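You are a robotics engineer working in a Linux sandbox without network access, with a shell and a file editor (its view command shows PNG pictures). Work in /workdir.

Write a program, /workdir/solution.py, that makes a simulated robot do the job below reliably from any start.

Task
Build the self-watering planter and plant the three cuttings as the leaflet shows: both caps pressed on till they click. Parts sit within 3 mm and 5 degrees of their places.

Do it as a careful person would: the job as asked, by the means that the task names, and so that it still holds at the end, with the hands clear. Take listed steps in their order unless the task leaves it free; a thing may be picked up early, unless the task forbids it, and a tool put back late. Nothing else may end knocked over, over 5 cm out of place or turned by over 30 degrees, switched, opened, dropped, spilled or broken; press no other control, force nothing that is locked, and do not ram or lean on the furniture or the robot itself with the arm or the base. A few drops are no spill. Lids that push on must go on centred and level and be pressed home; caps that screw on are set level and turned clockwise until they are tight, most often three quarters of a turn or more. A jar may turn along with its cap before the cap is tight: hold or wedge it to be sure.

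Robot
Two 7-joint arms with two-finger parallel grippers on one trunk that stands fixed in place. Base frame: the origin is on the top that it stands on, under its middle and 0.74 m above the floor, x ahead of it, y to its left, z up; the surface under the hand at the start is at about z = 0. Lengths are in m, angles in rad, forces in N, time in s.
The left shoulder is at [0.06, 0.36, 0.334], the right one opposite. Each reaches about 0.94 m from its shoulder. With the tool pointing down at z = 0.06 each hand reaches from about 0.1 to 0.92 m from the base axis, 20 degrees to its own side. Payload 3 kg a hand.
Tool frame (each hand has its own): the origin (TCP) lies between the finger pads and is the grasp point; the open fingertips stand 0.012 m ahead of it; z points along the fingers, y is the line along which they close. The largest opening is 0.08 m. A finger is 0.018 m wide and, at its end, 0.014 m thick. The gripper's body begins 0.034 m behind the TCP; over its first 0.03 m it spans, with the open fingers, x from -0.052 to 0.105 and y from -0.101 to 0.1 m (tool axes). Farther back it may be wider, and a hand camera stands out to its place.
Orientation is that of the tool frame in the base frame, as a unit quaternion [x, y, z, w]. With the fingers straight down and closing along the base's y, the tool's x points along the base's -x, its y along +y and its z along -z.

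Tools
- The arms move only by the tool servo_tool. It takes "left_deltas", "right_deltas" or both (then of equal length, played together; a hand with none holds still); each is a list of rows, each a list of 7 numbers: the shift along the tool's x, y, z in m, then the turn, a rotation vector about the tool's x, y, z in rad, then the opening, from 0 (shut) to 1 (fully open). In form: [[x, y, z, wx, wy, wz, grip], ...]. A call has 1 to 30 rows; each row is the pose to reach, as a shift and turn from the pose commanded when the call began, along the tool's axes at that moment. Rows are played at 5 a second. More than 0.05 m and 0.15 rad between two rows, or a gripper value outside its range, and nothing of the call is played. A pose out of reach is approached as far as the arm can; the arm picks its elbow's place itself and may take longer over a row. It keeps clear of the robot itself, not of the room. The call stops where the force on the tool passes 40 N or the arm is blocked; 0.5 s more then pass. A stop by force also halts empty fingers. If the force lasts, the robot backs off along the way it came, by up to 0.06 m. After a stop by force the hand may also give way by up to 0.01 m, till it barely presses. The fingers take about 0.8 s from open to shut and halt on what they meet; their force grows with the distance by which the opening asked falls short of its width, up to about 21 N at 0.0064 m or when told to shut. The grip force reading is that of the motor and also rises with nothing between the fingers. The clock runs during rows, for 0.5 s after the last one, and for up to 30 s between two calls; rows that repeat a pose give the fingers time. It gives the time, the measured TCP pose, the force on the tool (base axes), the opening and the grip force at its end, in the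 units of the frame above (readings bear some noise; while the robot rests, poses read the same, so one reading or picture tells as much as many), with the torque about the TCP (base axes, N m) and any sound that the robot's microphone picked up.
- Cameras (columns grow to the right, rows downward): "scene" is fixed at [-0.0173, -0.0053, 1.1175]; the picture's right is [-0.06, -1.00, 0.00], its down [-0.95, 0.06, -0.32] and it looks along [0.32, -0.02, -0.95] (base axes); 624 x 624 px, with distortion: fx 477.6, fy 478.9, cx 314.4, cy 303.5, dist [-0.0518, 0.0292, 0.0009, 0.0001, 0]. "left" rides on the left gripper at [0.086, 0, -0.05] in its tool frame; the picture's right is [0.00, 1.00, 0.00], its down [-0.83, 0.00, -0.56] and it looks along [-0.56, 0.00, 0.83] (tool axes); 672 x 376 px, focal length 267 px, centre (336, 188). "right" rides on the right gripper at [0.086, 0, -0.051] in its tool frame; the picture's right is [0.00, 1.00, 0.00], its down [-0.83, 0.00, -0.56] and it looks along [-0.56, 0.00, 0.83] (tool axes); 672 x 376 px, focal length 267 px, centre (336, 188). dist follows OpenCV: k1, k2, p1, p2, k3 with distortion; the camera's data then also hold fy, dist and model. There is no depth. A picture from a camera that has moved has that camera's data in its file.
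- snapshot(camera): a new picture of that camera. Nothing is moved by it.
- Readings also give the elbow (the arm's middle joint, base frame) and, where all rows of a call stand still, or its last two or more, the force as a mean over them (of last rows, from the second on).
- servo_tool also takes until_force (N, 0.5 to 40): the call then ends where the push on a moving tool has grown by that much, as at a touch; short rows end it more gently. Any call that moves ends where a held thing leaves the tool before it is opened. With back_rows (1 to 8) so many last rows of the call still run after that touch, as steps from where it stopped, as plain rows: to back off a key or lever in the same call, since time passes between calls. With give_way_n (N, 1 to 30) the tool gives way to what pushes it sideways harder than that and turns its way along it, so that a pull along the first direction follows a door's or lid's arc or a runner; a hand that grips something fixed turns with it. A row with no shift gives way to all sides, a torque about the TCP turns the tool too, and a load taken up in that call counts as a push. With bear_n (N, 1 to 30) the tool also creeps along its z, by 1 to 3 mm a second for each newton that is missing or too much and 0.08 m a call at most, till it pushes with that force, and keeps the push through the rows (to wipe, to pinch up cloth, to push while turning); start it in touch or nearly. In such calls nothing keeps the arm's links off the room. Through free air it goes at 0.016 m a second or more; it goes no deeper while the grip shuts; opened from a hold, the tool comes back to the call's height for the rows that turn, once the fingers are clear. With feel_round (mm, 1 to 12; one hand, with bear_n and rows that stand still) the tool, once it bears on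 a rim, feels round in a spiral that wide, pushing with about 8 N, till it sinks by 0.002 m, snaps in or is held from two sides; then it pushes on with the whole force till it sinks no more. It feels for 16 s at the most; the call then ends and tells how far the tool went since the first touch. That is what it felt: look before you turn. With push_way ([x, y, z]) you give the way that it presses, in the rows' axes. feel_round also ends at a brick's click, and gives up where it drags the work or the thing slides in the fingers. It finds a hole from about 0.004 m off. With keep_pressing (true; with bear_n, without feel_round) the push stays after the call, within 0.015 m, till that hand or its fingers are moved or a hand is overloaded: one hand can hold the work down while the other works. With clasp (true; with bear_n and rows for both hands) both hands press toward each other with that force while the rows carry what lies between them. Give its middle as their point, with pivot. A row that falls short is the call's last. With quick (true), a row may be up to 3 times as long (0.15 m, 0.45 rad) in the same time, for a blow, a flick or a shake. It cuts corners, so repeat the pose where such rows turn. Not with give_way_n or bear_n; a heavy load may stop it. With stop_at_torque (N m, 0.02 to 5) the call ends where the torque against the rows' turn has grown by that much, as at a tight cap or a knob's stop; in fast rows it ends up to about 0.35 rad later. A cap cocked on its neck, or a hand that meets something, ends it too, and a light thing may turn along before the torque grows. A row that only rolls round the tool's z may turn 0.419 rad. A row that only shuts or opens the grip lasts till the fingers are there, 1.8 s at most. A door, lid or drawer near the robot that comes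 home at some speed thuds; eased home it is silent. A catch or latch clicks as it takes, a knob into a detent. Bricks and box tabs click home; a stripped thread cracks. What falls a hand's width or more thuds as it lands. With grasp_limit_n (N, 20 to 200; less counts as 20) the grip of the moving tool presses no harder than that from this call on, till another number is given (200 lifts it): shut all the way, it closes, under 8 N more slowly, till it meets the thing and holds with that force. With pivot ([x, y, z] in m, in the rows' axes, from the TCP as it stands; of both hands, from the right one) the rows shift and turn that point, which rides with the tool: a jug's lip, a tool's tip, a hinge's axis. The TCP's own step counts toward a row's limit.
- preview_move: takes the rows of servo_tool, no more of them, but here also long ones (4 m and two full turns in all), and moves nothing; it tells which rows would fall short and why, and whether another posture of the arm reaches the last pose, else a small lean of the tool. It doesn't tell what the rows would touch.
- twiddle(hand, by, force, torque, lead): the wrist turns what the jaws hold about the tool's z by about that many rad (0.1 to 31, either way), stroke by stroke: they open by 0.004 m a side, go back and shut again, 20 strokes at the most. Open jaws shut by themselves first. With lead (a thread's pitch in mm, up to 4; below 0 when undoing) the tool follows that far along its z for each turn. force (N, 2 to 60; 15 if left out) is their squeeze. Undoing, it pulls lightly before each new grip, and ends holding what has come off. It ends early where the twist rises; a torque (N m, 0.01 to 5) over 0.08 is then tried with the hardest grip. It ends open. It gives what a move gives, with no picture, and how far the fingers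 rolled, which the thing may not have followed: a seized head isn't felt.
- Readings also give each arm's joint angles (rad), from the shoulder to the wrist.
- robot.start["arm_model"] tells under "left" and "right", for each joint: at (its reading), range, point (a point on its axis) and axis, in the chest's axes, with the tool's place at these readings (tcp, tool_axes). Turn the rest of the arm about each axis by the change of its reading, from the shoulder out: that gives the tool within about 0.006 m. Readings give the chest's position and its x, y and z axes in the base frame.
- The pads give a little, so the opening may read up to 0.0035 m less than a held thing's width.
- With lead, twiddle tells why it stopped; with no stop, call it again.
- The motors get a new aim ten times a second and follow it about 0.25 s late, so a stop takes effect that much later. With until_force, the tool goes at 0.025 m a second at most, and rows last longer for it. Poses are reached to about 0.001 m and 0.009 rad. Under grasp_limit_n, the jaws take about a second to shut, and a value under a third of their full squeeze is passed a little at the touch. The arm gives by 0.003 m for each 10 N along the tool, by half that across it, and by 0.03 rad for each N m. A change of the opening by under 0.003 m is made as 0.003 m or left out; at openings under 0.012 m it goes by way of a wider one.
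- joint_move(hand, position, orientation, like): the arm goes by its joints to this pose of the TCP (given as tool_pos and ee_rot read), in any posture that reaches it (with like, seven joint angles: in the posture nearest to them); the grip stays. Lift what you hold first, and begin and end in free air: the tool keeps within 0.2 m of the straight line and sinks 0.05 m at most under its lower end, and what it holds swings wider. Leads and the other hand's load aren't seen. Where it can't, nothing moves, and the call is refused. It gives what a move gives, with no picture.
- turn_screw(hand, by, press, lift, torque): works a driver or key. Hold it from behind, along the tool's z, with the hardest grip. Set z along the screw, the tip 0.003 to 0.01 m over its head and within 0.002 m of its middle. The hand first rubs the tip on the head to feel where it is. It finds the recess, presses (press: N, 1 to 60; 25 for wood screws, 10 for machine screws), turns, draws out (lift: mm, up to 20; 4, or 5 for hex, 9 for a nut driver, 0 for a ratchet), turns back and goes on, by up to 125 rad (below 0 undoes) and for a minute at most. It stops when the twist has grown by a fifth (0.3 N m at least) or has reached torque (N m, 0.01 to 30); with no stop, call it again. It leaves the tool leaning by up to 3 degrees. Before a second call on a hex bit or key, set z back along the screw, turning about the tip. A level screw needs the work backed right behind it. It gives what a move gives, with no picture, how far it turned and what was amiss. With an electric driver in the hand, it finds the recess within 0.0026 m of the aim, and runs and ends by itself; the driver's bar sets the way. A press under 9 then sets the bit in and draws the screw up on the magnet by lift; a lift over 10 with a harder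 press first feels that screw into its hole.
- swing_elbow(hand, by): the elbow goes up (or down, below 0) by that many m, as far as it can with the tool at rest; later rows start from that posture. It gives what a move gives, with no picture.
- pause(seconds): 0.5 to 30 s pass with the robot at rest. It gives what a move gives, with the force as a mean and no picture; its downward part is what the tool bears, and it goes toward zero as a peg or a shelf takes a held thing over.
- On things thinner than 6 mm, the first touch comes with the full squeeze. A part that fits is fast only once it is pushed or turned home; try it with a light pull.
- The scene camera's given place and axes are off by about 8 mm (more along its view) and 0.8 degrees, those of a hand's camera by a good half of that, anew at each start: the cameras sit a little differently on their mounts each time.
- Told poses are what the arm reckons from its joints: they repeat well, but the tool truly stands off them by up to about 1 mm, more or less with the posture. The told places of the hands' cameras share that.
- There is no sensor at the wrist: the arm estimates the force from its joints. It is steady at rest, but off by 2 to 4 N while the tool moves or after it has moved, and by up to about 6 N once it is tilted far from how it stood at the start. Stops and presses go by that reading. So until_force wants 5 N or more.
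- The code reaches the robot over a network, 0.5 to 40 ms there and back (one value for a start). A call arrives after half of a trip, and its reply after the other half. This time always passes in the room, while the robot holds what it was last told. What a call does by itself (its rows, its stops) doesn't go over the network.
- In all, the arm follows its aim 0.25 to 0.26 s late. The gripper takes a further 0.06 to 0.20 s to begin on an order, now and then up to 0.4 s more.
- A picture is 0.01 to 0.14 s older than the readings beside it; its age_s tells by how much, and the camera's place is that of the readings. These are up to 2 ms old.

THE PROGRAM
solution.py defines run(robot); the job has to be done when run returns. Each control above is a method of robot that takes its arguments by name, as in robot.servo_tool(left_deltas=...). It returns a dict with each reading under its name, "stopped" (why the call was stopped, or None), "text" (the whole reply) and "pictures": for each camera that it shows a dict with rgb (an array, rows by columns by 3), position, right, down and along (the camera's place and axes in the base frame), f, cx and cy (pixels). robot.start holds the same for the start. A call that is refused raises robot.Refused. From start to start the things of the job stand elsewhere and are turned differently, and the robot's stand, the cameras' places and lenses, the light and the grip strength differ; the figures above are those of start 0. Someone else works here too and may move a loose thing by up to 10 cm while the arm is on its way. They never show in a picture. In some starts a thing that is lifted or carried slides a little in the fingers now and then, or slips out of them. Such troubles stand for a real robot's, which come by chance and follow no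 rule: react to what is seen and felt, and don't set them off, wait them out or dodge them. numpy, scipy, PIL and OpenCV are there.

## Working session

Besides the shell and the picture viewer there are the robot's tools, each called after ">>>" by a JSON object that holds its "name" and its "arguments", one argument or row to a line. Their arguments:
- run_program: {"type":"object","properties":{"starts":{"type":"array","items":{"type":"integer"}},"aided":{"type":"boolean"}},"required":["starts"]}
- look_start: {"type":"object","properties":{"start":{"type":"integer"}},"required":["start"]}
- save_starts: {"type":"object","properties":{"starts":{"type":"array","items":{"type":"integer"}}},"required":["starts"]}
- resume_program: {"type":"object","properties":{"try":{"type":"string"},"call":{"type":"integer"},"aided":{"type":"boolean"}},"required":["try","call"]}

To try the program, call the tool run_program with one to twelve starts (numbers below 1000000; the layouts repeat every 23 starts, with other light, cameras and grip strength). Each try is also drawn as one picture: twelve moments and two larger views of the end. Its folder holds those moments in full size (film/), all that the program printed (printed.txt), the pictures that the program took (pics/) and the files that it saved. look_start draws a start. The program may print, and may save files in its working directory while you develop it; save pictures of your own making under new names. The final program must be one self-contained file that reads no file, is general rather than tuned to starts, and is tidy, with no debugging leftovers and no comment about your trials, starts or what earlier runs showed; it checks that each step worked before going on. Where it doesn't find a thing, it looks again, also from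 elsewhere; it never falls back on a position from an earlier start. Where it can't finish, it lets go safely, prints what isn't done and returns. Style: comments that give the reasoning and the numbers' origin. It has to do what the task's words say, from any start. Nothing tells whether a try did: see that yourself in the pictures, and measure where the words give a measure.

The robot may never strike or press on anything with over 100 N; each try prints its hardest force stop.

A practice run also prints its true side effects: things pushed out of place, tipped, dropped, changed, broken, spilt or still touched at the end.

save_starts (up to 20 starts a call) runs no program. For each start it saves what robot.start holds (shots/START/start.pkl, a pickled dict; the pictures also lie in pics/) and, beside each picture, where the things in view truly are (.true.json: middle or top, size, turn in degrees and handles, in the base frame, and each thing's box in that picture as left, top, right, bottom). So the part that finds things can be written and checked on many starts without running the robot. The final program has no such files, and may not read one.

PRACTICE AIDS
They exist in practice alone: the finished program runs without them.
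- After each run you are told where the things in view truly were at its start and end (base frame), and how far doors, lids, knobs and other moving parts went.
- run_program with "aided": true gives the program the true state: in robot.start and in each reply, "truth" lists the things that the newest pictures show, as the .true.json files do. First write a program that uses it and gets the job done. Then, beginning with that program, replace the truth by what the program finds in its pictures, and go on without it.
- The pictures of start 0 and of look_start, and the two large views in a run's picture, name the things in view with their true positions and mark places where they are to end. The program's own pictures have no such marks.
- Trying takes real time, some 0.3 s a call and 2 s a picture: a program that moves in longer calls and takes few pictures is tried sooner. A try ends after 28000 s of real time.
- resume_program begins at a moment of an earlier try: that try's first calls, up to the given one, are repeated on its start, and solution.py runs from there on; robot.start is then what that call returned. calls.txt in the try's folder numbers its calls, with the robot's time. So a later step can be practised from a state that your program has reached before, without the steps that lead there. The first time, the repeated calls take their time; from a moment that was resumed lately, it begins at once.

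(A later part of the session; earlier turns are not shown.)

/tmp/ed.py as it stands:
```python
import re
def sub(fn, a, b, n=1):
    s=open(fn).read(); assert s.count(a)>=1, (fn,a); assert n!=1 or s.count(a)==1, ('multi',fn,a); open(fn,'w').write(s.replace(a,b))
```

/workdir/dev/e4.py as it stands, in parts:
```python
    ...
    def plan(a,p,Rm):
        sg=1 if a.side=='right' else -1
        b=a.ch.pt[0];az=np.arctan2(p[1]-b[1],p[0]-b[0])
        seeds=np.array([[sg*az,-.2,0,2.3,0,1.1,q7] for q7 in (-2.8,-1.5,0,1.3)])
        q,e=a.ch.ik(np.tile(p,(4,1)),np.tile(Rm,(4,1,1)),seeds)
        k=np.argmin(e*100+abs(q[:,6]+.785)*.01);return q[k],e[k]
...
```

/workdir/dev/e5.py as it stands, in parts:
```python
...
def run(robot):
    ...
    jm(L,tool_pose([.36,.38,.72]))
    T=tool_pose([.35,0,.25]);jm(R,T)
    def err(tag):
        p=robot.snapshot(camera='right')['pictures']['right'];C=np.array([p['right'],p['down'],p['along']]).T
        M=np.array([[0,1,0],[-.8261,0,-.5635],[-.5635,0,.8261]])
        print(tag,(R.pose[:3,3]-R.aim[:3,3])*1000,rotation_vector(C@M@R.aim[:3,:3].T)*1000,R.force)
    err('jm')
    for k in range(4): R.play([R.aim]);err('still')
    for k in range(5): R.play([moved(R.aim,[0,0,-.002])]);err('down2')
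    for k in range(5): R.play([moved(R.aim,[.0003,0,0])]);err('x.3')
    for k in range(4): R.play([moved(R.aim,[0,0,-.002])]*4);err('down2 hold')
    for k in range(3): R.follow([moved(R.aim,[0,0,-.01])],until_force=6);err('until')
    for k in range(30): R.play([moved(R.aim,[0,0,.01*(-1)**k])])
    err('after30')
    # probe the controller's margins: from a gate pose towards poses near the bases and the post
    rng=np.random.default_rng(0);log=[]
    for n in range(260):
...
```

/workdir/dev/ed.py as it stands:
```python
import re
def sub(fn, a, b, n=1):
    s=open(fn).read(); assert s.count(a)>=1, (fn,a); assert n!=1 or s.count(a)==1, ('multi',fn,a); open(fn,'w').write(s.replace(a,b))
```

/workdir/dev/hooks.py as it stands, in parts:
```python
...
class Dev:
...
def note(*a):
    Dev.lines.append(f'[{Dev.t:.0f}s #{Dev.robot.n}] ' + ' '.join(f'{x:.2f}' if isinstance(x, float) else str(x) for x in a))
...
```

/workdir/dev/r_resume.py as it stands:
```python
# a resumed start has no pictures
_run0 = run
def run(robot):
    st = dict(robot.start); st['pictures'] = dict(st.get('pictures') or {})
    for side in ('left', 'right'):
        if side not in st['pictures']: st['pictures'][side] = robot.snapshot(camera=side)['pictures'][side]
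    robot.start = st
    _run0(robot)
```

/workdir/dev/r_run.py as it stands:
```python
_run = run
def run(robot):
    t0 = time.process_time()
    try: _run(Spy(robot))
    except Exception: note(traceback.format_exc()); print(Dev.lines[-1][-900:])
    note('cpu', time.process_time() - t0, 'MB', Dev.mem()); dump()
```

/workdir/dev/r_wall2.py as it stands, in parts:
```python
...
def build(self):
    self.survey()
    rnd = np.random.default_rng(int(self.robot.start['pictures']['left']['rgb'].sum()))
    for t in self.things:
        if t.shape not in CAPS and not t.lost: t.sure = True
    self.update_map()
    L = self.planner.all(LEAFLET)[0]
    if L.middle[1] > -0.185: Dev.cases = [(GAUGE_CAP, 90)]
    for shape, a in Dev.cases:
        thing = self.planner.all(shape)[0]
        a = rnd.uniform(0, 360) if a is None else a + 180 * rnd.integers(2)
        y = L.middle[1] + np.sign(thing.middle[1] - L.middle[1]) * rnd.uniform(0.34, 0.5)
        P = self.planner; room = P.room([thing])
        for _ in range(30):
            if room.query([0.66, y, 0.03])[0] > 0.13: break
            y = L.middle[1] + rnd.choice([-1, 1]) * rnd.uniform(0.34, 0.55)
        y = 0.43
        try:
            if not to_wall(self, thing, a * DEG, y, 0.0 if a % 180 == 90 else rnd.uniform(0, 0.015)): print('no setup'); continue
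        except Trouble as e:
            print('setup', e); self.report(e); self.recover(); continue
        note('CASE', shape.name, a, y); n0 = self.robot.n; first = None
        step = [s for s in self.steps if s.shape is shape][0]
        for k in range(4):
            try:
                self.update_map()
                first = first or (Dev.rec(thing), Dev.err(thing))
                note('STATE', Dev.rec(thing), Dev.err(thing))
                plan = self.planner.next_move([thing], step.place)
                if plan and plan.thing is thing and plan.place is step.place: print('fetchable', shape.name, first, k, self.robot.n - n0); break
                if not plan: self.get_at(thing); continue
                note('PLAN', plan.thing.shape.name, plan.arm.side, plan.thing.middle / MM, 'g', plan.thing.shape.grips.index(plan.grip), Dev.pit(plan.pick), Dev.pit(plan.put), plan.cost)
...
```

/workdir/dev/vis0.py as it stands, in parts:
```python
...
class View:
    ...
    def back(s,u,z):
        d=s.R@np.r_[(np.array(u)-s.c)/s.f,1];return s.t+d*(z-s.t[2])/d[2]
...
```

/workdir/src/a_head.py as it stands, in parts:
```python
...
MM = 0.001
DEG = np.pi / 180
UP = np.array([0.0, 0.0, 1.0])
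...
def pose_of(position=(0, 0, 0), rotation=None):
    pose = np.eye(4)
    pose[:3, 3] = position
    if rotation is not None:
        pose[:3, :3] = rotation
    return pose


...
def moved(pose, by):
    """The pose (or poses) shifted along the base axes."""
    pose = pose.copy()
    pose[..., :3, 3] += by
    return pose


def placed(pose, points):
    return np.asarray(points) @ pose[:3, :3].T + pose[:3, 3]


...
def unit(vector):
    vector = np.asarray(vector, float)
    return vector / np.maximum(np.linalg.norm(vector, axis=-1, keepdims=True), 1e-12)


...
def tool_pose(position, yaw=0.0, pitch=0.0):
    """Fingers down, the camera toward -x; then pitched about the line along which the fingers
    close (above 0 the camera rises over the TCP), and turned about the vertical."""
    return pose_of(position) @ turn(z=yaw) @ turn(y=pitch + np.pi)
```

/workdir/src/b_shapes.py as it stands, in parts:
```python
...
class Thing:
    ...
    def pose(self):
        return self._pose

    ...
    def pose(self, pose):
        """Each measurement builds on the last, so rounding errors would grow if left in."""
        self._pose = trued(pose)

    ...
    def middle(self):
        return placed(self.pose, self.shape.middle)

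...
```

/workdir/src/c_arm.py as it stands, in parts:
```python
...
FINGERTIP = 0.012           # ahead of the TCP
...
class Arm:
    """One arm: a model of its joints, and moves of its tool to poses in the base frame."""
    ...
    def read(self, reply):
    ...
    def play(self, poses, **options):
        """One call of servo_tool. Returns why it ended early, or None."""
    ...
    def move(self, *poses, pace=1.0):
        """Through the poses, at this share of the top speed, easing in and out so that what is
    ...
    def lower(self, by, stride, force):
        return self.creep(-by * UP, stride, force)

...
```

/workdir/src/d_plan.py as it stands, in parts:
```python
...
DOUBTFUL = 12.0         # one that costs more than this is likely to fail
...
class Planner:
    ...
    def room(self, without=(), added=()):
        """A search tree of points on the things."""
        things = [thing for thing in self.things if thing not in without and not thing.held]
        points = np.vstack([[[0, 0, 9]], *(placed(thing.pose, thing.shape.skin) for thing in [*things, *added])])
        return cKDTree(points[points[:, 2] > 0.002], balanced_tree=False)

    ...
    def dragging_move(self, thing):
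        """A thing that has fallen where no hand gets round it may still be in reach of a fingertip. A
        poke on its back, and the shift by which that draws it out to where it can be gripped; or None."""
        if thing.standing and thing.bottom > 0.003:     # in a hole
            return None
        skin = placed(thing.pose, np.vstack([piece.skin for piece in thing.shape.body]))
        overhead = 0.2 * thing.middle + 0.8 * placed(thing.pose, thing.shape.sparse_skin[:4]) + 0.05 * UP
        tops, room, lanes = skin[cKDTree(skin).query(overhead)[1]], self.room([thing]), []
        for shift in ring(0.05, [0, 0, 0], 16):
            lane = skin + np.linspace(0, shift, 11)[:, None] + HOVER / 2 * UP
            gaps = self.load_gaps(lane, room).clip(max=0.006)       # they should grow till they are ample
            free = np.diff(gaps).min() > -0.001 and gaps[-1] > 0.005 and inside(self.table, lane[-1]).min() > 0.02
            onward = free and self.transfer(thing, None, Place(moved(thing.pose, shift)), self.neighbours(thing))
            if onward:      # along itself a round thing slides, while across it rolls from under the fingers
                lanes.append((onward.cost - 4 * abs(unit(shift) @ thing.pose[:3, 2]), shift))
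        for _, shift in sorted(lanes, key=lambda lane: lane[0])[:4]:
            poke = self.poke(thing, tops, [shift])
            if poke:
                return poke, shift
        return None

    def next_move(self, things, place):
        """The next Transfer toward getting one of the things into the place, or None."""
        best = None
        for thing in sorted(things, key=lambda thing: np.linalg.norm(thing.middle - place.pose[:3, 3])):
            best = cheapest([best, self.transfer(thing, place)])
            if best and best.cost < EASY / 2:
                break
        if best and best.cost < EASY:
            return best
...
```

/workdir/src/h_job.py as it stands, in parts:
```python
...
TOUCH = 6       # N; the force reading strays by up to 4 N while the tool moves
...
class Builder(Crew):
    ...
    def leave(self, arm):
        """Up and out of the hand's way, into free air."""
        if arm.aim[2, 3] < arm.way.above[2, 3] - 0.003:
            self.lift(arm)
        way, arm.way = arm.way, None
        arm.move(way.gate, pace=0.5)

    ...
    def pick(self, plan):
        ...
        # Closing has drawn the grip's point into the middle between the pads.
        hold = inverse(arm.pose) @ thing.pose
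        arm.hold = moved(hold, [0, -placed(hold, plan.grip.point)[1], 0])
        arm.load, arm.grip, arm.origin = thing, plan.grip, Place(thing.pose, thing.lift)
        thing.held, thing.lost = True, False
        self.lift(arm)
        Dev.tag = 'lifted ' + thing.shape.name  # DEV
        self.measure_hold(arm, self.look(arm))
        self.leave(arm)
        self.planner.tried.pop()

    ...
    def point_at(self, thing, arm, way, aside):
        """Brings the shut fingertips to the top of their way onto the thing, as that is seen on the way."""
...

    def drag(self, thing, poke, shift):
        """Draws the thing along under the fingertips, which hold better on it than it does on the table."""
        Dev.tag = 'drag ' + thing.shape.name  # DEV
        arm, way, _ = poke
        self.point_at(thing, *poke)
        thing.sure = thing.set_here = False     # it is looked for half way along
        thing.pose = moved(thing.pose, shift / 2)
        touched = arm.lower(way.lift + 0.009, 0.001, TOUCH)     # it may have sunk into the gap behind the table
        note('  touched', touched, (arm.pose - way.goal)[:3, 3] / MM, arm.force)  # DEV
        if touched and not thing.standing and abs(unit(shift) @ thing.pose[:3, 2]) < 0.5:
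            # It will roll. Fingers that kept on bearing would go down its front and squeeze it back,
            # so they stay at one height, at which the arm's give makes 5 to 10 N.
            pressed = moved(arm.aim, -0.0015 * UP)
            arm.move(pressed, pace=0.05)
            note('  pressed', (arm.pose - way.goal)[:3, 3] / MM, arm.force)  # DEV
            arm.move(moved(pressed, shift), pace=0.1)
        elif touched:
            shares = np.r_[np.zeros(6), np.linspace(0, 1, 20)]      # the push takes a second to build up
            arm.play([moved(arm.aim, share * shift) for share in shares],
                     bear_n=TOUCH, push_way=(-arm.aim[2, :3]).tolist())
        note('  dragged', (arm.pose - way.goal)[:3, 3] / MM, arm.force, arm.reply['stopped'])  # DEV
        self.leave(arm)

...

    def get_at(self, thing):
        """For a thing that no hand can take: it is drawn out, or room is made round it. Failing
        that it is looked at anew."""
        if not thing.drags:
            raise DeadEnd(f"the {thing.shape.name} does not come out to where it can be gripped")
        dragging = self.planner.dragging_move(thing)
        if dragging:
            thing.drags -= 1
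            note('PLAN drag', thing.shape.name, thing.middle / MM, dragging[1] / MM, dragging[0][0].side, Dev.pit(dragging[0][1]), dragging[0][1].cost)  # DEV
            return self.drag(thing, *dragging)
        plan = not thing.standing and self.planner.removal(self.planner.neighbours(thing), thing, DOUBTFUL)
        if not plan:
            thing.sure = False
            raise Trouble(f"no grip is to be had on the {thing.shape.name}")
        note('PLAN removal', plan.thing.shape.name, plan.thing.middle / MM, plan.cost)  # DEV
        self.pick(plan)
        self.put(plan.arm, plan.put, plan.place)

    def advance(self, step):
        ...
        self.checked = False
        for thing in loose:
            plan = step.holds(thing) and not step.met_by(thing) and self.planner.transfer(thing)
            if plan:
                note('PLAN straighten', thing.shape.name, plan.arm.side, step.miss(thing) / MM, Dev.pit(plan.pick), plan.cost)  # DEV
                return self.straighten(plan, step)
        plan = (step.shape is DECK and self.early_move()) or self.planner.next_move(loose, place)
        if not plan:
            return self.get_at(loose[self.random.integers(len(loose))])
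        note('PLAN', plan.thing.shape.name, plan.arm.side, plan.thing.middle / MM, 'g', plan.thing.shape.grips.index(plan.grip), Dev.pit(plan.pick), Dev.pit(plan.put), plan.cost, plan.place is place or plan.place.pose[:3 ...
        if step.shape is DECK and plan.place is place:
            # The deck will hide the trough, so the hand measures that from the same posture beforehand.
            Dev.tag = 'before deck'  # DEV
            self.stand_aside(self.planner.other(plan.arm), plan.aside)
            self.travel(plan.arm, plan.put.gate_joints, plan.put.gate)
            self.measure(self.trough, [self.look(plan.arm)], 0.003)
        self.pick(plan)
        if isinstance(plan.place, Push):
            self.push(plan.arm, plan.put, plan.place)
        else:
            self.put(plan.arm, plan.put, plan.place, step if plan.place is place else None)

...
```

>>> {"name": "resume_program", "arguments": {
  "try": "058_start17",
  "call": 302,
  "aided": true
}}

```text
start 17: the program ran to its end; ended at 516 s after 42 calls; force stops 0; side effects: none; picture: runs/061_start17/film.png
truly, at the start (base frame, m): planter deck middle [0.478, 0.175, 0.018], turned 4.0 degrees; wick middle [0.495, -0.199, 0.018], turned -27.0 degrees; inner pot middle [0.138, 0.0, 0.02], turned -128.0 degrees; pothos cutting middle [0.537, -0.5, 0.06], turned 146.0 degrees; wick middle [0.528, -0.172, 0.018], turned 89.0 degrees; inner pot middle [0.42, -0.162, 0.02], turned -7.0 degrees; pothos cutting middle [0.327, -0.635, 0.06], turned 171.0 degrees; inner pot middle [0.11, -0.16, 0.02], turned -131.0 degrees; pothos cutting middle [0.485, -0.327, 0.06], turned 29.0 degrees; gauge float middle [0.235, -0.49, 0.058], turned -90.0 degrees; cane arch middle [0.415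, -0.382, 0.092], turned -90.0 degrees; cane arch middle [0.415, -0.507, 0.092], turned -90.0 degrees; filler cap middle [0.409, 0.291, 0.01], turned 36.0 degrees; gauge cap middle [0.136, 0.168, 0.015], turned 60.0 degrees; leaflet middle [0.661, -0.176, 0.133], turned -89.0 degrees; parts board middle [0.33, -0.445, 0.015], turned -90.0 degrees
truly, at the end (base frame, m): planter deck middle [0.478, 0.175, 0.018], turned 4.0 degrees; wick middle [0.495, -0.199, 0.018], turned -27.0 degrees; inner pot middle [0.138, 0.0, 0.02], turned -128.0 degrees; pothos cutting middle [0.537, -0.5, 0.06], turned 146.0 degrees; wick middle [0.528, -0.172, 0.018], turned 89.0 degrees; inner pot middle [0.42, -0.162, 0.02], turned -7.0 degrees; pothos cutting middle [0.327, -0.635, 0.06], turned 171.0 degrees; inner pot middle [0.11, -0.16, 0.02], turned -131.0 degrees; pothos cutting middle [0.485, -0.327, 0.06], turned 29.0 degrees; gauge float middle [0.235, -0.49, 0.058], turned -90.0 degrees; cane arch middle [0.415, -0.382, 0.092], turned -90.0 degrees; cane arch middle [0.415, -0.507, 0.092], turned -90.0 degrees; filler cap middle [0.409, 0.291, 0.01], turned 36.0 degrees; gauge cap middle [0.786, 0.429, 0.013], turned -180.0 degrees
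start [781.1 447.6  39.6] ([0.785, 0.429, 0.013], -180.0) [[0.39, -0.26, 0.88], [-0.1, -0.97, -0.24], [0.91, 0.0, -0.41]]
VAR 785 6 True [785.2 429.8  27.2] [-2.5  2.4 -0.3] ([0.785, 0.429, 0.013], 180.0)
   [780.  429.5  26.3] [-1.6  0.9  6.7] ([0.785, 0.429, 0.013], 180.0)
   [775.1 429.9  25.9] [-1.7  1.5  4. ] ([0.784, 0.429, 0.014], 180.0)
   [770.1 429.9  24.8] [-1.1  2.2  3.7] ([0.781, 0.429, 0.014], 180.0)
   [764.4 429.8  22.9] [-3.5  2.1  5.1] ([0.778, 0.429, 0.015], 180.0)
  up ([0.785, 0.429, 0.013], -180.0)
VAR 789 6 True [789.  428.8  34.1] [-2.3  3.5 -0.7] ([0.785, 0.429, 0.013], -180.0)
   [786.4 428.2  27.4] [0.4 3.2 6.6] ([0.785, 0.429, 0.014], -180.0)
   [780.6 428.   27.7] [-1.4  2.5  3.6] ([0.78, 0.429, 0.014], 180.0)
   [775.9 428.3  27.8] [-0.8  3.2  5.8] ([0.779, 0.429, 0.014], 180.0)
   [770.  428.9  27.4] [-2.   0.9  8.3] ([0.777, 0.429, 0.015], 180.0)
  up ([0.786, 0.429, 0.013], -180.0)
VAR 789 14 True [788.8 428.9  27.1] [-1.4  1.8  0.8] ([0.786, 0.429, 0.013], -180.0)
   [787.4 429.   26.9] [ 1.7  2.2 14. ] ([0.785, 0.429, 0.013], -180.0)
   [781.  428.7  27.6] [-1.3  1.2 13.7] ([0.78, 0.429, 0.014], -180.0)
   [776.  428.4  27.7] [-1.9  2.9 15.2] ([0.779, 0.429, 0.014], 180.0)
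   [769.6 428.   27.4] [-3.1  2.9 14.6] ([0.777, 0.429, 0.015], 180.0)
  up ([0.786, 0.429, 0.013], -180.0)
```

```bash
cd /workdir; cat > dev/r_probe3.py <<'E'
def run(robot):
    arm = Arm(robot, 'left'); arm.opening = 0
    def cap():
        o = robot.snapshot(camera='left'); t = [t for t in o.get('truth') or [] if t['name'] == 'gauge cap']
        return t and (t[0]['centre'], t[0]['yaw'])
    def edge(): return (placed(arm.pose, [-0.009, 0, 0.012]) / MM)
    def at(x, y, z): return tool_pose([x, y, z], 165 * DEG, 66 * DEG) @ pose_of([0.009, 0, -FINGERTIP])
    for dx, bear, stroke in VARIANTS:
        c = cap()
        arm.move(at(c[0][0] + dx * MM, c[0][1], 0.038), pace=0.2)
        for _ in range(2):
            t = arm.lower(arm.aim[2, 3] - at(0, 0, 0.021)[2, 3], 0.001, TOUCH)
            if edge()[2] < 30: break
        e0 = edge(); shift = np.array([-stroke * MM, 0, 0])
        if bear:
            shares = np.r_[np.zeros(6), np.linspace(0, 1, 20)]
            arm.play([moved(arm.aim, share * shift) for share in shares], bear_n=bear, push_way=(-arm.aim[2, :3]).tolist())
        else:
            p = moved(arm.aim, -0.002 * UP); arm.move(p, pace=0.05); arm.move(moved(p, shift), pace=0.05)
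        e1, c1 = edge(), cap()
        arm.move(moved(arm.aim, [-0.02, 0, 0.012]), pace=0.15); robot.pause(seconds=3); c = cap()
        print('VAR', dx, bear, stroke, e0, e1, c1, '->', c)
        if c[0][0] < 0.78:
            arm.move(moved(arm.aim, 0.02 * UP), at(c[0][0] - 0.035, c[0][1], 0.05), at(c[0][0] - 0.035, c[0][1], 0.021), pace=0.3)
            arm.move(at(0.767, c[0][1], 0.021), pace=0.05); arm.move(moved(arm.aim, [-0.01, 0, 0.025]), pace=0.2)
VARIANTS = [(4, 6, 25), (4, 0, 25), (0, 6, 25), (2, 6, 20), (2, 0, 25), (0, 0, 25), (4, 6, 30), (2, 6, 25)]
E
./build dev/r_probe3.py dev/r_resume.py
```

```text
2800 solution.py
```

>>> {"name": "resume_program", "arguments": {
  "try": "058_start17",
  "call": 302,
  "aided": true
}}

```text
start 17: the program ran to its end; ended at 634 s after 88 calls; force stops 0; side effects: none; picture: runs/062_start17/film.png
truly, at the start (base frame, m): planter deck middle [0.478, 0.175, 0.018], turned 4.0 degrees; wick middle [0.495, -0.199, 0.018], turned -27.0 degrees; inner pot middle [0.138, 0.0, 0.02], turned -128.0 degrees; pothos cutting middle [0.537, -0.5, 0.06], turned 146.0 degrees; wick middle [0.528, -0.172, 0.018], turned 89.0 degrees; inner pot middle [0.42, -0.162, 0.02], turned -7.0 degrees; pothos cutting middle [0.327, -0.635, 0.06], turned 171.0 degrees; inner pot middle [0.11, -0.16, 0.02], turned -131.0 degrees; pothos cutting middle [0.485, -0.327, 0.06], turned 29.0 degrees; gauge float middle [0.235, -0.49, 0.058], turned -90.0 degrees; cane arch middle [0.415, -0.382, 0.092], turned -90.0 degrees; cane arch middle [0.415, -0.507, 0.092], turned -90.0 degrees; filler cap middle [0.409, 0.291, 0.01], turned 36.0 degrees; gauge cap middle [0.136, 0.168, 0.015], turned 60.0 degrees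; leaflet middle [0.661, -0.176, 0.133], turned -89.0 degrees; parts board middle [0.33, -0.445, 0.015], turned -90.0 degrees
truly, at the end (base frame, m): planter deck middle [0.478, 0.175, 0.018], turned 4.0 degrees; wick middle [0.495, -0.199, 0.018], turned -27.0 degrees; inner pot middle [0.138, 0.0, 0.02], turned -128.0 degrees; pothos cutting middle [0.537, -0.5, 0.06], turned 146.0 degrees; wick middle [0.528, -0.172, 0.018], turned 89.0 degrees; inner pot middle [0.42, -0.162, 0.02], turned -7.0 degrees; pothos cutting middle [0.327, -0.635, 0.06], turned 171.0 degrees; inner pot middle [0.11, -0.16, 0.02], turned -131.0 degrees; pothos cutting middle [0.485, -0.327, 0.06], turned 29.0 degrees; gauge float middle [0.235, -0.49, 0.058], turned -90.0 degrees; cane arch middle [0.415, -0.382, 0.092], turned -90.0 degrees; cane arch middle [0.415, -0.507, 0.092], turned -90.0 degrees; filler cap middle [0.409, 0.291, 0.01], turned 36.0 degrees; gauge cap middle [0.786, 0.431, 0.013], turned -180.0 degrees
VAR 4 6 25 [789.2 429.2  27.1] [762.7 429.5  25.6] ([0.774, 0.429, 0.015], 180.0) -> ([0.771, 0.429, 0.015], 180.0)
VAR 4 0 25 [789.  429.   38.8] [766.5 428.7  37. ] ([0.786, 0.429, 0.013], -180.0) -> ([0.786, 0.429, 0.013], -180.0)
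VAR 0 6 25 [789.  429.1  27.2] [763.6 428.   26.2] ([0.774, 0.429, 0.015], -180.0) -> ([0.773, 0.43, 0.015], 179.0)
VAR 2 6 20 [780.7 430.4  27.8] [759.2 431.5  24.2] ([0.771, 0.431, 0.014], 171.0) -> ([0.776, 0.429, 0.015], 171.0)
VAR 2 0 25 [788.2 428.   27.1] [762.4 428.5  24.6] ([0.777, 0.429, 0.014], 180.0) -> ([0.777, 0.429, 0.014], 180.0)
VAR 0 0 25 [785.2 429.2  27. ] [759.4 429.3  24.7] ([0.786, 0.43, 0.013], -180.0) -> ([0.786, 0.43, 0.013], -180.0)
VAR 4 6 30 [788.8 430.6  26.9] [759.4 429.8  21.5] ([0.775, 0.43, 0.015], -180.0) -> ([0.774, 0.43, 0.015], 179.0)
VAR 2 6 25 [787.6 429.8  27.2] [761.4 429.9  24.9] ([0.773, 0.43, 0.014], 0.0) -> ([0.771, 0.43, 0.015], 0.0)
```

```bash
cd /workdir; grep -n "class Shape" -A42 src/b_shapes.py | grep -n "turns\|radius"; grep -n "turns=" src/b_shapes.py; ./py - <<'E'
import sys; sys.path.insert(0,'dev')
from ed import sub
sub('src/d_plan.py','''        for _, shift in sorted(lanes, key=lambda lane: lane[0])[:4]:
            poke = self.poke(thing, tops, [shift])
            if poke:
                return poke, shift
        return None
''','''        for _, shift in sorted(lanes, key=lambda lane: lane[0])[:4]:
            choices = [tops]
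            if not (thing.standing or thing.shape.turns or abs(unit(shift) @ thing.pose[:3, 2]) > 0.5):
                # It rolls at half the fingers' pace, so they work down its front, and would squeeze it
                # back from about 40 degrees on. They begin as far behind its crest as there is room.
                shift = 1.7 * thing.shape.radius * unit(shift)
                crest = np.r_[thing.middle[:2], skin[cKDTree(skin).query(thing.middle + 0.05 * UP)[1], 2]]
                choices = [[crest - share * shift] for share in (0.13, 0.07, 0)] + choices
            for points in choices:
                poke = self.poke(thing, points, [shift + 0.01 * unit(shift)])
                if poke:
                    return poke, shift
        return None
''')
s=open('src/h_job.py').read()
a=s.index("        touched = arm.lower(way.lift + 0.009"); b=s.index("        self.leave(arm)",a)
s=s[:a]+'''        if arm.lower(way.lift + 0.009, 0.001, TOUCH):       # it may have sunk into the gap behind the table
            note('  touched', (arm.pose - way.goal)[:3, 3] / MM, arm.force)  # DEV
            shares = np.r_[np.zeros(6), np.linspace(0, 1, 20)]      # the push takes a second to build up
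            arm.play([moved(arm.aim, share * shift) for share in shares],
                     bear_n=TOUCH, push_way=(-arm.aim[2, :3]).tolist())
            note('  dragged', (arm.pose - way.goal)[:3, 3] / MM, arm.force, arm.reply['stopped'])  # DEV
            # Going straight up, the fingers would set it rolling back.
            arm.move(moved(arm.aim, 0.01 * unit(shift) + 0.006 * UP), pace=0.1)
'''+s[b:]
open('src/h_job.py','w').write(s)
E
export OMP_NUM_THREADS=1; (timeout 420 ./py dev/t_wall.py 1 10 > /tmp/w1.txt 2>&1 &) ; timeout 420 ./py dev/t_wall.py 2 10 > /tmp/w2.txt 2>&1; cat /tmp/w1.txt /tmp/w2.txt
```

```text
4:103-    grips lists the best first. turns counts the ways that it may be turned about z in its place;
9:108-    def __init__(self, name, colour, pieces, marks=(), grips=(), turns=0, outlined=True, solid=None):
12:111-        self.grips, self.turns = grips, turns
18:117-        self.radius = np.linalg.norm(self.corners[:, :2], axis=1).max()
108:    def __init__(self, name, colour, pieces, marks=(), grips=(), turns=0, outlined=True, solid=None):
222:    grips=[Grip((20, -3, 27), 8, (-2, 6), closing=(1, 0, 0))], turns=1, outlined=False,
250:    *[Grip((x, 0, 110), 8, (-30, 10), cost=1) for x in (-45, 45)]], turns=2)
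265:    grips=[Grip((0, 0, 110), 12, (-8, 9)), Grip((0, 0, 24), 37, (-8, 6), cost=2)], turns=1)
0 10 gauge cap [750. 598.  15.] yaw 171 gap 28 dy 475: l46/-44g0=1.2 2s
1 11 filler cap [ 784. -316.   16.] yaw 270 gap 0 dy -386: r9/9g0=0.1 10s
2 14 gauge cap [785. 491.  15.] yaw 90 gap 0 dy 418: l-33/-33g1=11.0 116s
3 10 filler cap [784. 700.  16.] yaw 270 gap 0 dy 577: l-32/-32g1=12.2 54s
4 13 pot [772. 508.  28.] yaw 270 gap 0 dy 438: drag [-44.  18.   0.] p-44 2.5 11s
5 18 gauge cap [ 785. -542.   15.] yaw 270 gap 0 dy -512: drag [-24. -10.   0.] p66 5.5 16s
6 16 filler cap [784. 575.  16.] yaw 270 gap 0 dy 505: drag [-25.  10.   0.] p66 4.6 15s
7 17 gauge cap [785. 351.  15.] yaw 270 gap 0 dy 527: drag [-24. -10.   0.] p66 7.2 13s
0 19 gauge cap [ 785. -495.   15.] yaw 90 gap 0 dy -465: drag [-24.  10.   0.] p66 5.8 18s
1 6 filler cap [ 755. -455.   16.] yaw 154 gap 29 dy -475: r46/-44g0=2.3 4s
2 11 gauge cap [759. 638.  15.] yaw 332 gap 19 dy 568: l51/51g0=3.7 24s
3 21 filler cap [ 784. -500.   16.] yaw 270 gap 0 dy -381: drag [-25. -10.   0.] p66 4.9 20s
4 19 pot [745. 339.  28.] yaw 117 gap 28 dy 369: l49/-46g0=4.5 12s
5 17 gauge cap [754. 480.  15.] yaw 302 gap 25 dy 656: l49/49g1=5.3 14s
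6 4 filler cap [ 754. -391.   16.] yaw 240 gap 27 dy -461: drag [-46. -19.   0.] p-33 1.8 164s
7 15 gauge cap [ 785. -621.   15.] yaw 90 gap 0 dy -391: drag [-24. -10.   0.] p66 5.6 19s
8 11 filler cap [784. 611.  16.] yaw 90 gap 0 dy 541: drag [-25. -10.   0.] p66 4.6 15s
9 21 pot [ 751. -484.   28.] yaw 253 gap 24 dy -365: drag [-35. -35.   0.] p-22 1.2 24s
```

```bash
cd /workdir; grep -h " PLAN " runs/0[2-5]*/log.txt | awk '{for(i=1;i<=NF;i++) if($i ~ /^[0-9]+\.[0-9][0-9]$/ && $i+0>9) {print; break}}' | cut -c1-150 | head -40; grep -h " PLAN " runs/0[2-5]*/log.txt | wc -l; sed -n '/^class GripSearch/,$p' src/d_plan.py
```

```text
[733s #412] PLAN wick left [ 101.1 -242.3   18. ] g 0 p-32y-100 p-32y-83 9.11 True
[453s #302] PLAN wick left [ 255.8 -195.6   17. ] g 0 p-13y81 p37y-69 9.86 [383.5 499.8   6. ]
[674s #406] PLAN filler cap right [178.9 372.1  10. ] g 0 p-27y169 p-27y151 15.11 [ 561. -190.    0.]
[600s #348] PLAN wick left [ 146.8 -267.2   18. ] g 0 p-26y-171 p-26y-175 10.07 True
[465s #281] PLAN wick left [ 101.3 -243.    18. ] g 0 p-25y-113 p-25y-170 10.12 True
[380s #260] PLAN wick left [330.6 -10.4   6. ] g 0 p-0y-80 p-0y118 9.85 [ 544.5 -205.1    6.1]
[514s #304] PLAN filler cap right [180.4 372.2  10. ] g 0 p-26y169 p-26y135 12.88 [ 564. -187.    0.]
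[1662s #1125] PLAN gauge cap right [106.5 241.5  15. ] g 0 p45y-118 p-47y169 19.01 True
[666s #440] PLAN wick left [421.   45.1  25.3] g 0 p-14y-12 p33y-95 11.76 [460.3 113.1   6. ]
[3310s #2301] PLAN wick left [479.1 619.7  22.3] g 0 p53y45 p-29y124 11.85 [472.2 576.2   6. ]
[672s #427] PLAN wick left [ 386.4 -110.8    6.3] g 1 p5y11 p5y34 16.09 [674.1 121.1   6.7]
[932s #606] PLAN pot right [152.  264.8  25.4] g 0 p30y-13 p47y85 21.19 [460.2  14.1  28. ]
[1948s #1215] PLAN cutting left [453.3  31.2  14.9] g 0 p10y20 p10y54 21.90 [427.5  65.8  24.2]
[2019s #1245] PLAN cutting right [463.8 114.3  14.9] g 0 p-30y-124 p70y-172 14.84 True
[477s #294] PLAN wick left [ 144.1 -267.5   18. ] g 0 p-30y-172 p-30y-174 10.32 True
[552s #331] PLAN wick left [ 144.5 -267.6   18. ] g 0 p-31y-168 p-31y-175 11.71 True
[1057s #699] PLAN gauge float left [  63.7 -156.8    6.7] g 0 p-17y-120 p-17y84 10.03 [456.9 -52.2   7.3]
[2461s #1590] PLAN cane arch right [ 437.  -288.7    4.9] g 1 p12y-102 p12y6 10.68 [422.9 146.6   4.3]
[1050s #691] PLAN gauge cap right [164.8 248.7  15.1] g 0 p-20y118 p-20y89 11.90 [472.6 298.   15.2]
[854s #542] PLAN gauge tube left [ 573.8 -185.3   47.5] g 1 p54y120 p54y12 13.29 [158.8 382.5   4. ]
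[1139s #703] PLAN filler cap left [158.8 414.5  10. ] g 0 p54y57 p54y-131 16.02 True
[1368s #835] PLAN gauge tube right [664.6 -75.6  14.3] g 2 p48y-146 p48y-137 12.36 [ 517.9 -338.8   10.9]
[394s #270] PLAN wick left [ 145.3 -269.1   18. ] g 0 p-29y-163 p-29y-171 10.34 True
[1716s #1041] PLAN cane arch left [ 277.  -263.8   50.7] g 1 p-16y74 p-16y-98 11.03 [546.5  87.4  43.7]
[1831s #1102] PLAN cane arch left [567.5 170.1   4.4] g 1 p-18y-98 p71y-180 9.50 True
[576s #362] PLAN filler cap right [181.2 371.7  10. ] g 0 p-30y168 p-30y153 10.56 [ 579. -190.    0.]
[806s #551] PLAN gauge cap right [151.7 239.7  15. ] g 0 p-20y122 p-20y49 10.10 [454.5  99.7  15. ]
[1440s #603] PLAN wick right [ 154.  -505.8    6. ] g 0 p43y-88 p43y-87 9.06 [534. 332.   6.]
[672s #387] PLAN drag gauge cap [ 784.4 -679.3   15. ] [-22.5  -9.3   0. ] right p66y-165 9.53
[755s #426] PLAN drag gauge cap [ 784.3 -679.    15.2] [-22.5   9.3   0. ] right p66y-165 11.53
[848s #474] PLAN drag gauge cap [ 784.1 -680.2   15.1] [-22.5  -9.3   0. ] right p66y-165 13.47
[921s #509] PLAN drag gauge cap [ 784.1 -678.7   15.2] [-22.5   9.3   0. ] right p66y-165 15.53
[547s #320] PLAN drag gauge cap [ 784.4 -592.5   15.4] [-22.5  -9.3   0. ] right p66y-165 9.47
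[879s #483] PLAN drag gauge cap [ 784.6 -591.7   15.2] [-22.5  -9.3   0. ] right p66y-165 11.53
[843s #543] PLAN drag gauge cap [784.6 429.8  15.4] [-46.2 -19.1   0. ] left p66y165 10.81
1829
class GripSearch:
    """Looks for the best way to take a thing by one of its grips from one place to another.

    Among the things the window for a hand may be only a few degrees wide. So candidates are drawn
    at random, and the best are improved by small changes. A candidate is a row of numbers from 0
    to 1: four for the hold (see Grip.holds), and for each of the two places how the thing is
    turned there and how far the elbow swings out.
    """

    CHANGES = np.array([0.03, 0.015, 0.2, 0.2, 0.03, 0.1, 0.03, 0.1])   # how much each number changes
    BOUNDED = [2, 3, 5, 7]      # the others are angles, which wrap round

    def __init__(self, planner, thing, grip, ends, around):
        self.planner, self.thing, self.grip, self.ends, self.around = planner, thing, grip, ends, around
        self.middles = [placed(end.pose, thing.shape.middle) for end in ends]
        # The hand alone rules out most candidates, whichever arm it is on. Those that table or
        # wall only just forbid are mended. Some chance in the choice keeps the candidates varied.
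        random = planner.random
        draws = random.uniform(size=(20000, 8))
        draws[:, 5::2] = 0.5 + (draws[:, 5::2] - 0.5) * (random.uniform(size=(len(draws), 1)) < 0.4)
        draws = draws[np.argsort(self.hand_costs(draws) + random.exponential(3, len(draws)))[:1000]]
        costs = self.bounds_costs(draws)
        for _ in range(3):
            draws, costs = self.improved(draws, costs, self.bounds_costs, 4, 0.7)
        costs = self.hand_costs(draws, thorough=True)
        self.draws = draws[np.argsort(costs + random.exponential(1, len(draws)))[:240]]

    def improved(self, draws, costs, cost_of, tries, size):
        """Each candidate, or the best of so many random changes of it if that is better."""
        random, shape = self.planner.random, (len(draws), tries, len(self.CHANGES))
        changes = size * self.CHANGES * random.normal(size=shape) * (random.uniform(size=shape) < 0.6)
        changed = draws[:, None] + changes
        changed[..., self.BOUNDED] = changed[..., self.BOUNDED].clip(0, 1)
        found = cost_of(changed.reshape(-1, shape[2])).reshape(-1, tries)
        best = changed[np.arange(len(draws)), found.argmin(1)]
        return np.where((found.min(1) < costs)[:, None], best, draws), np.minimum(costs, found.min(1))

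    def bred(self, cost_of, enough):
        """The best candidate after some generations, and its cost."""
        draws, costs = self.draws, cost_of(self.draws)
        for generation in range(12):
            keep = np.argsort(costs)[:max(12 - generation, 4)]
            draws, costs = draws[keep], costs[keep]
            hopeless = costs[0] > UNFIT and costs[0] % UNFIT > 100 / (1 + generation)
            if (generation > 1 and costs[0] < enough) or (generation > 3 and hopeless):
                break
            draws, costs = self.improved(draws, costs, cost_of, 12, 0.85 ** generation)
        return draws[[costs.argmin()]], costs.min()

    def bounds_costs(self, draws):
        spares = [hand_to_bounds(poses, opening, self.planner.fence)
                  for poses, opening in zip(self.goals(draws)[1], self.grip.openings)]
        return strain(np.min(spares, 0) / LIKED_SPARE[0])

    def hand_costs(self, draws, thorough=False):
        holds, goals, costs = self.goals(draws)
        for poses, opening in zip(goals, self.grip.openings):
            spares = [hand_to_bounds(poses, opening, self.planner.fence)]
            if thorough:
                spares += [hand_to_points(poses, opening, self.around.data), self.own_spare(holds),
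                           hand_to_balls(poses, opening, self.planner.guarded) - SELF_GAP]
            costs += strain(np.min(spares, 0) / LIKED_SPARE[0], unfit=0)
        return costs

    def reach(self, arm):
        """How far the places are from where this arm works best."""
        return sum(abs(np.linalg.norm(middle - arm.base) - 0.47) for middle in self.middles)

    def own_spare(self, holds):
        """What the hand has to spare against the thing itself, whose pose it knows best."""
        return 2 * hand_to_points(inverse(holds), self.grip.openings[0], self.thing.shape.skin)

    def goals(self, draws):
        """The holds, the tool's poses at the places, and what the holds cost."""
        holds, costs = self.grip.holds(*draws[:, :4].T)
        goals = [end.turned(self.thing.shape, draws[:, 4 + 2 * k]) @ inverse(holds)
                 for k, end in enumerate(self.ends)]
        # Upright fingers grip most surely, and a camera that hangs low judges distances badly.
        return holds, goals, costs + sum(0.35 * np.arccos(np.clip(-poses[:, 2, 2], -1, 1)) ** 2
                                         - 0.8 * poses[:, 2, 0].clip(max=0) for poses in goals)

    def judge(self, arm, aside, draws):
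        holds, goals, costs = self.goals(draws)
        costs += strain(self.own_spare(holds) / LIKED_SPARE[0])
        ways = [Way(poses, end.lift) for poses, end in zip(goals, self.ends)]
        for k, (way, opening) in enumerate(zip(ways, self.grip.openings)):
            swings = 2.4 * (draws[:, 5 + 2 * k] - 0.5)
            beyond = [moved(way.goal, self.ends[k].shift)] if isinstance(self.ends[k], Push) else []
            more, way.gate_joints = self.planner.path_costs(
                arm, beyond + way.steps(), swings, opening, self.around, aside)
            # The empty hand passes the thing itself on its way in or out.
            passing = [inverse(way.goal @ holds) @ moved(way.goal, rise * UP) for rise in (0.012, 0.024, 0.04)]
            spare = hand_to_points(np.vstack(passing), opening, self.thing.shape.skin).reshape(3, -1).min(0)
            costs = costs + more + strain(spare / 0.002)
            costs += self.planner.load_costs(self.thing.shape, way.gate @ holds, self.around)
            if self.ends[k].spot:
                costs += self.planner.load_costs(self.thing.shape, way.goal @ holds, self.around, True)
        return holds, ways, costs

    def best(self, arm, enough):
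        """The cheapest Transfer by this arm, or None."""
        if max(np.linalg.norm(middle - arm.base) for middle in self.middles) > 0.95:
            return None
        aside = self.planner.rest(self.planner.other(arm), self.middles)
        draws, cost = self.bred(lambda rows: self.judge(arm, aside, rows)[2], enough)
        if cost >= UNFIT:
            return None
        holds, ways, _ = self.judge(arm, aside, draws)
        ways = [Way(way.goal[0], way.lift, way.gate_joints[0]) for way in ways]
        return Transfer(self.thing, self.grip, holds[0], arm, aside, ways[0], ways[-1], self.ends[-1], cost)
```

```bash
cd /workdir; ./py - <<'E'
import sys; sys.path.insert(0,'dev')
from ed import sub
s=open('src/h_job.py').read()
a=s.index("    def get_at(self, thing):"); b=s.index("        plan = not thing.standing and self.planner.removal",a)
s=s[:a]+'''    def get_at(self, thing):
        """For a thing that no hand can take: it is drawn out, or room is made round it. Failing
        that it is looked at anew."""
        if self.drag(thing):
            return
'''+s[b:]
a=s.index("    def drag(self, thing, poke, shift):"); b=s.index("        thing.sure = thing.set_here = False     # it is looked for half way along",a)
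s=s[:a]+'''    def drag(self, thing):
        """Draws the thing toward free room under the fingertips, which hold better on it than it does
        on the table. False if there is no way to."""
        dragging = thing.drags and self.planner.dragging_move(thing)
        if not dragging:
            return False
        (arm, way, aside), shift = dragging
        Dev.tag = 'drag ' + thing.shape.name  # DEV
        note('PLAN drag', thing.shape.name, thing.middle / MM, shift / MM, arm.side, Dev.pit(way), way.cost, placed(way.goal, [[0.009, 0, 0.012], [-0.009, 0, 0.012]]).ravel() / MM, self.planner.fence[1] / MM)  # DEV
        thing.drags -= 1
        self.point_at(thing, arm, way, aside)
'''+s[b:]
open('src/h_job.py','w').write(s)
sub('src/h_job.py','''0.006 * UP), pace=0.1)
        self.leave(arm)
''','''0.006 * UP), pace=0.1)
        self.leave(arm)
        return True
''')
sub('src/h_job.py','''            return self.get_at(loose[self.random.integers(len(loose))])
''','''            return self.get_at(loose[self.random.integers(len(loose))])
        failed = any(np.linalg.norm(pose[:3, 3] - plan.thing.middle) < 0.03 for _, pose in self.planner.tried)
        if failed and plan.cost > DOUBTFUL and not (plan.thing.standing or plan.thing.set_here):
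            if self.drag(plan.thing):
                return
''')
sub('dev/r_wall2.py',"if L.middle[1] > -0.185: Dev.cases","if L.middle[1] < -0.185: Dev.cases")
sub('dev/r_wall2.py',"for k in range(4):","for k in range(5):")
E
sed -n '/    def drag/,/    def press/p' src/h_job.py; ./build dev/r_wall2.py dev/r_run.py
```

```text
    def drag(self, thing):
        """Draws the thing toward free room under the fingertips, which hold better on it than it does
        on the table. False if there is no way to."""
        dragging = thing.drags and self.planner.dragging_move(thing)
        if not dragging:
            return False
        (arm, way, aside), shift = dragging
        Dev.tag = 'drag ' + thing.shape.name  # DEV
        note('PLAN drag', thing.shape.name, thing.middle / MM, shift / MM, arm.side, Dev.pit(way), way.cost, placed(way.goal, [[0.009, 0, 0.012], [-0.009, 0, 0.012]]).ravel() / MM, self.planner.fence[1] / MM)  # DEV
        thing.drags -= 1
        self.point_at(thing, arm, way, aside)
        thing.sure = thing.set_here = False     # it is looked for half way along
        thing.pose = moved(thing.pose, shift / 2)
        if arm.lower(way.lift + 0.009, 0.001, TOUCH):       # it may have sunk into the gap behind the table
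            note('  touched', (arm.pose - way.goal)[:3, 3] / MM, arm.force)  # DEV
            shares = np.r_[np.zeros(6), np.linspace(0, 1, 20)]      # the push takes a second to build up
            arm.play([moved(arm.aim, share * shift) for share in shares],
                     bear_n=TOUCH, push_way=(-arm.aim[2, :3]).tolist())
            note('  dragged', (arm.pose - way.goal)[:3, 3] / MM, arm.force, arm.reply['stopped'])  # DEV
            # Going straight up, the fingers would set it rolling back.
            arm.move(moved(arm.aim, 0.01 * unit(shift) + 0.006 * UP), pace=0.1)
        self.leave(arm)
        return True

    def press(self, cap):
2851 solution.py
```

>>> {"name": "run_program", "arguments": {
  "starts": [3,17],
  "aided": true
}}

```text
start 3: the program ran to its end; ended at 576 s after 354 calls; force stops 1, the hardest at 40 N; side effects: none; picture: runs/063_start3/film.png
truly, at the start (base frame, m): planter deck middle [0.37, 0.185, 0.018], turned -2.0 degrees; wick middle [0.459, -0.273, 0.018], turned 166.0 degrees; inner pot middle [0.167, 0.059, 0.02], turned -14.0 degrees; wick middle [0.432, -0.141, 0.018], turned 103.0 degrees; inner pot middle [0.443, -0.043, 0.02], turned 143.0 degrees; pothos cutting middle [0.445, -0.642, 0.06], turned 14.0 degrees; wick middle [0.157, -0.269, 0.018], turned -14.0 degrees; inner pot middle [0.113, -0.129, 0.02], turned -88.0 degrees; pothos cutting middle [0.509, -0.451, 0.06], turned -9.0 degrees; gauge tube middle [0.201, -0.135, 0.048], turned -95.0 degrees; cane arch middle [0.415, -0.382, 0.092], turned -90.0 degrees; cane arch middle [0.415, -0.507, 0.092], turned -90.0 degrees; filler cap middle [0.282, 0.373, 0.01], turned 20.0 degrees; gauge cap middle [0.507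, 0.305, 0.015], turned -46.0 degrees; leaflet middle [0.639, -0.195, 0.133], turned -92.0 degrees; parts board middle [0.33, -0.445, 0.015], turned -90.0 degrees
truly, at the end (base frame, m): planter deck middle [0.37, 0.185, 0.018], turned -2.0 degrees; wick middle [0.459, -0.273, 0.018], turned 166.0 degrees; inner pot middle [0.167, 0.059, 0.02], turned -14.0 degrees; wick middle [0.432, -0.141, 0.018], turned 103.0 degrees; inner pot middle [0.443, -0.043, 0.02], turned 143.0 degrees; pothos cutting middle [0.445, -0.642, 0.06], turned 14.0 degrees; wick middle [0.157, -0.269, 0.018], turned -14.0 degrees; inner pot middle [0.113, -0.129, 0.02], turned -88.0 degrees; pothos cutting middle [0.509, -0.451, 0.06], turned -9.0 degrees; gauge tube middle [0.201, -0.135, 0.048], turned -95.0 degrees; gauge float middle [0.235, -0.49, 0.058], turned -90.0 degrees; cane arch middle [0.415, -0.382, 0.092], turned -90.0 degrees; cane arch middle [0.415, -0.507, 0.092], turned -90.0 degrees; filler cap middle [0.282, 0.373, 0.01], turned 20.0 degrees; gauge cap middle [0.545, 0.37, 0.015], turned 166.0 degrees
fetched gauge cap (([0.786, 0.429, 0.013], [-0.004, 0.031], 90, 180.0), '[0.3 0.4 2. ] tilt 90.1/90') 2 202

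start 17: the program ran to its end; ended at 410 s after 249 calls; force stops 0; side effects: none; picture: runs/063_start17/film.png
truly, at the start (base frame, m): planter deck middle [0.478, 0.175, 0.018], turned 4.0 degrees; wick middle [0.495, -0.199, 0.018], turned -27.0 degrees; inner pot middle [0.138, 0.0, 0.02], turned -128.0 degrees; pothos cutting middle [0.537, -0.5, 0.06], turned 146.0 degrees; wick middle [0.528, -0.172, 0.018], turned 89.0 degrees; inner pot middle [0.42, -0.162, 0.02], turned -7.0 degrees; pothos cutting middle [0.327, -0.635, 0.06], turned 171.0 degrees; inner pot middle [0.11, -0.16, 0.02], turned -131.0 degrees; pothos cutting middle [0.485, -0.327, 0.06], turned 29.0 degrees; gauge float middle [0.235, -0.49, 0.058], turned -90.0 degrees; cane arch middle [0.415, -0.382, 0.092], turned -90.0 degrees; cane arch middle [0.415, -0.507, 0.092], turned -90.0 degrees; filler cap middle [0.409, 0.291, 0.01], turned 36.0 degrees; gauge cap middle [0.136, 0.168, 0.015], turned 60.0 degrees; leaflet middle [0.661, -0.176, 0.133], turned -89.0 degrees; parts board middle [0.33, -0.445, 0.015], turned -90.0 degrees
truly, at the end (base frame, m): planter deck middle [0.478, 0.172, 0.018], turned 4.0 degrees; wick middle [0.495, -0.199, 0.018], turned -27.0 degrees; inner pot middle [0.138, 0.0, 0.02], turned -128.0 degrees; pothos cutting middle [0.537, -0.5, 0.06], turned 146.0 degrees; wick middle [0.528, -0.172, 0.018], turned 89.0 degrees; inner pot middle [0.42, -0.162, 0.02], turned -7.0 degrees; pothos cutting middle [0.327, -0.635, 0.06], turned 171.0 degrees; inner pot middle [0.11, -0.16, 0.02], turned -131.0 degrees; pothos cutting middle [0.485, -0.327, 0.06], turned 29.0 degrees; gauge float middle [0.235, -0.49, 0.058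], turned -90.0 degrees; cane arch middle [0.415, -0.382, 0.092], turned -90.0 degrees; cane arch middle [0.415, -0.507, 0.092], turned -90.0 degrees; filler cap middle [0.552, 0.254, 0.015], turned 160.0 degrees; gauge cap middle [0.136, 0.168, 0.015], turned 60.0 degrees
Trouble: 'NoneType' object has no attribute 'goal'.
```

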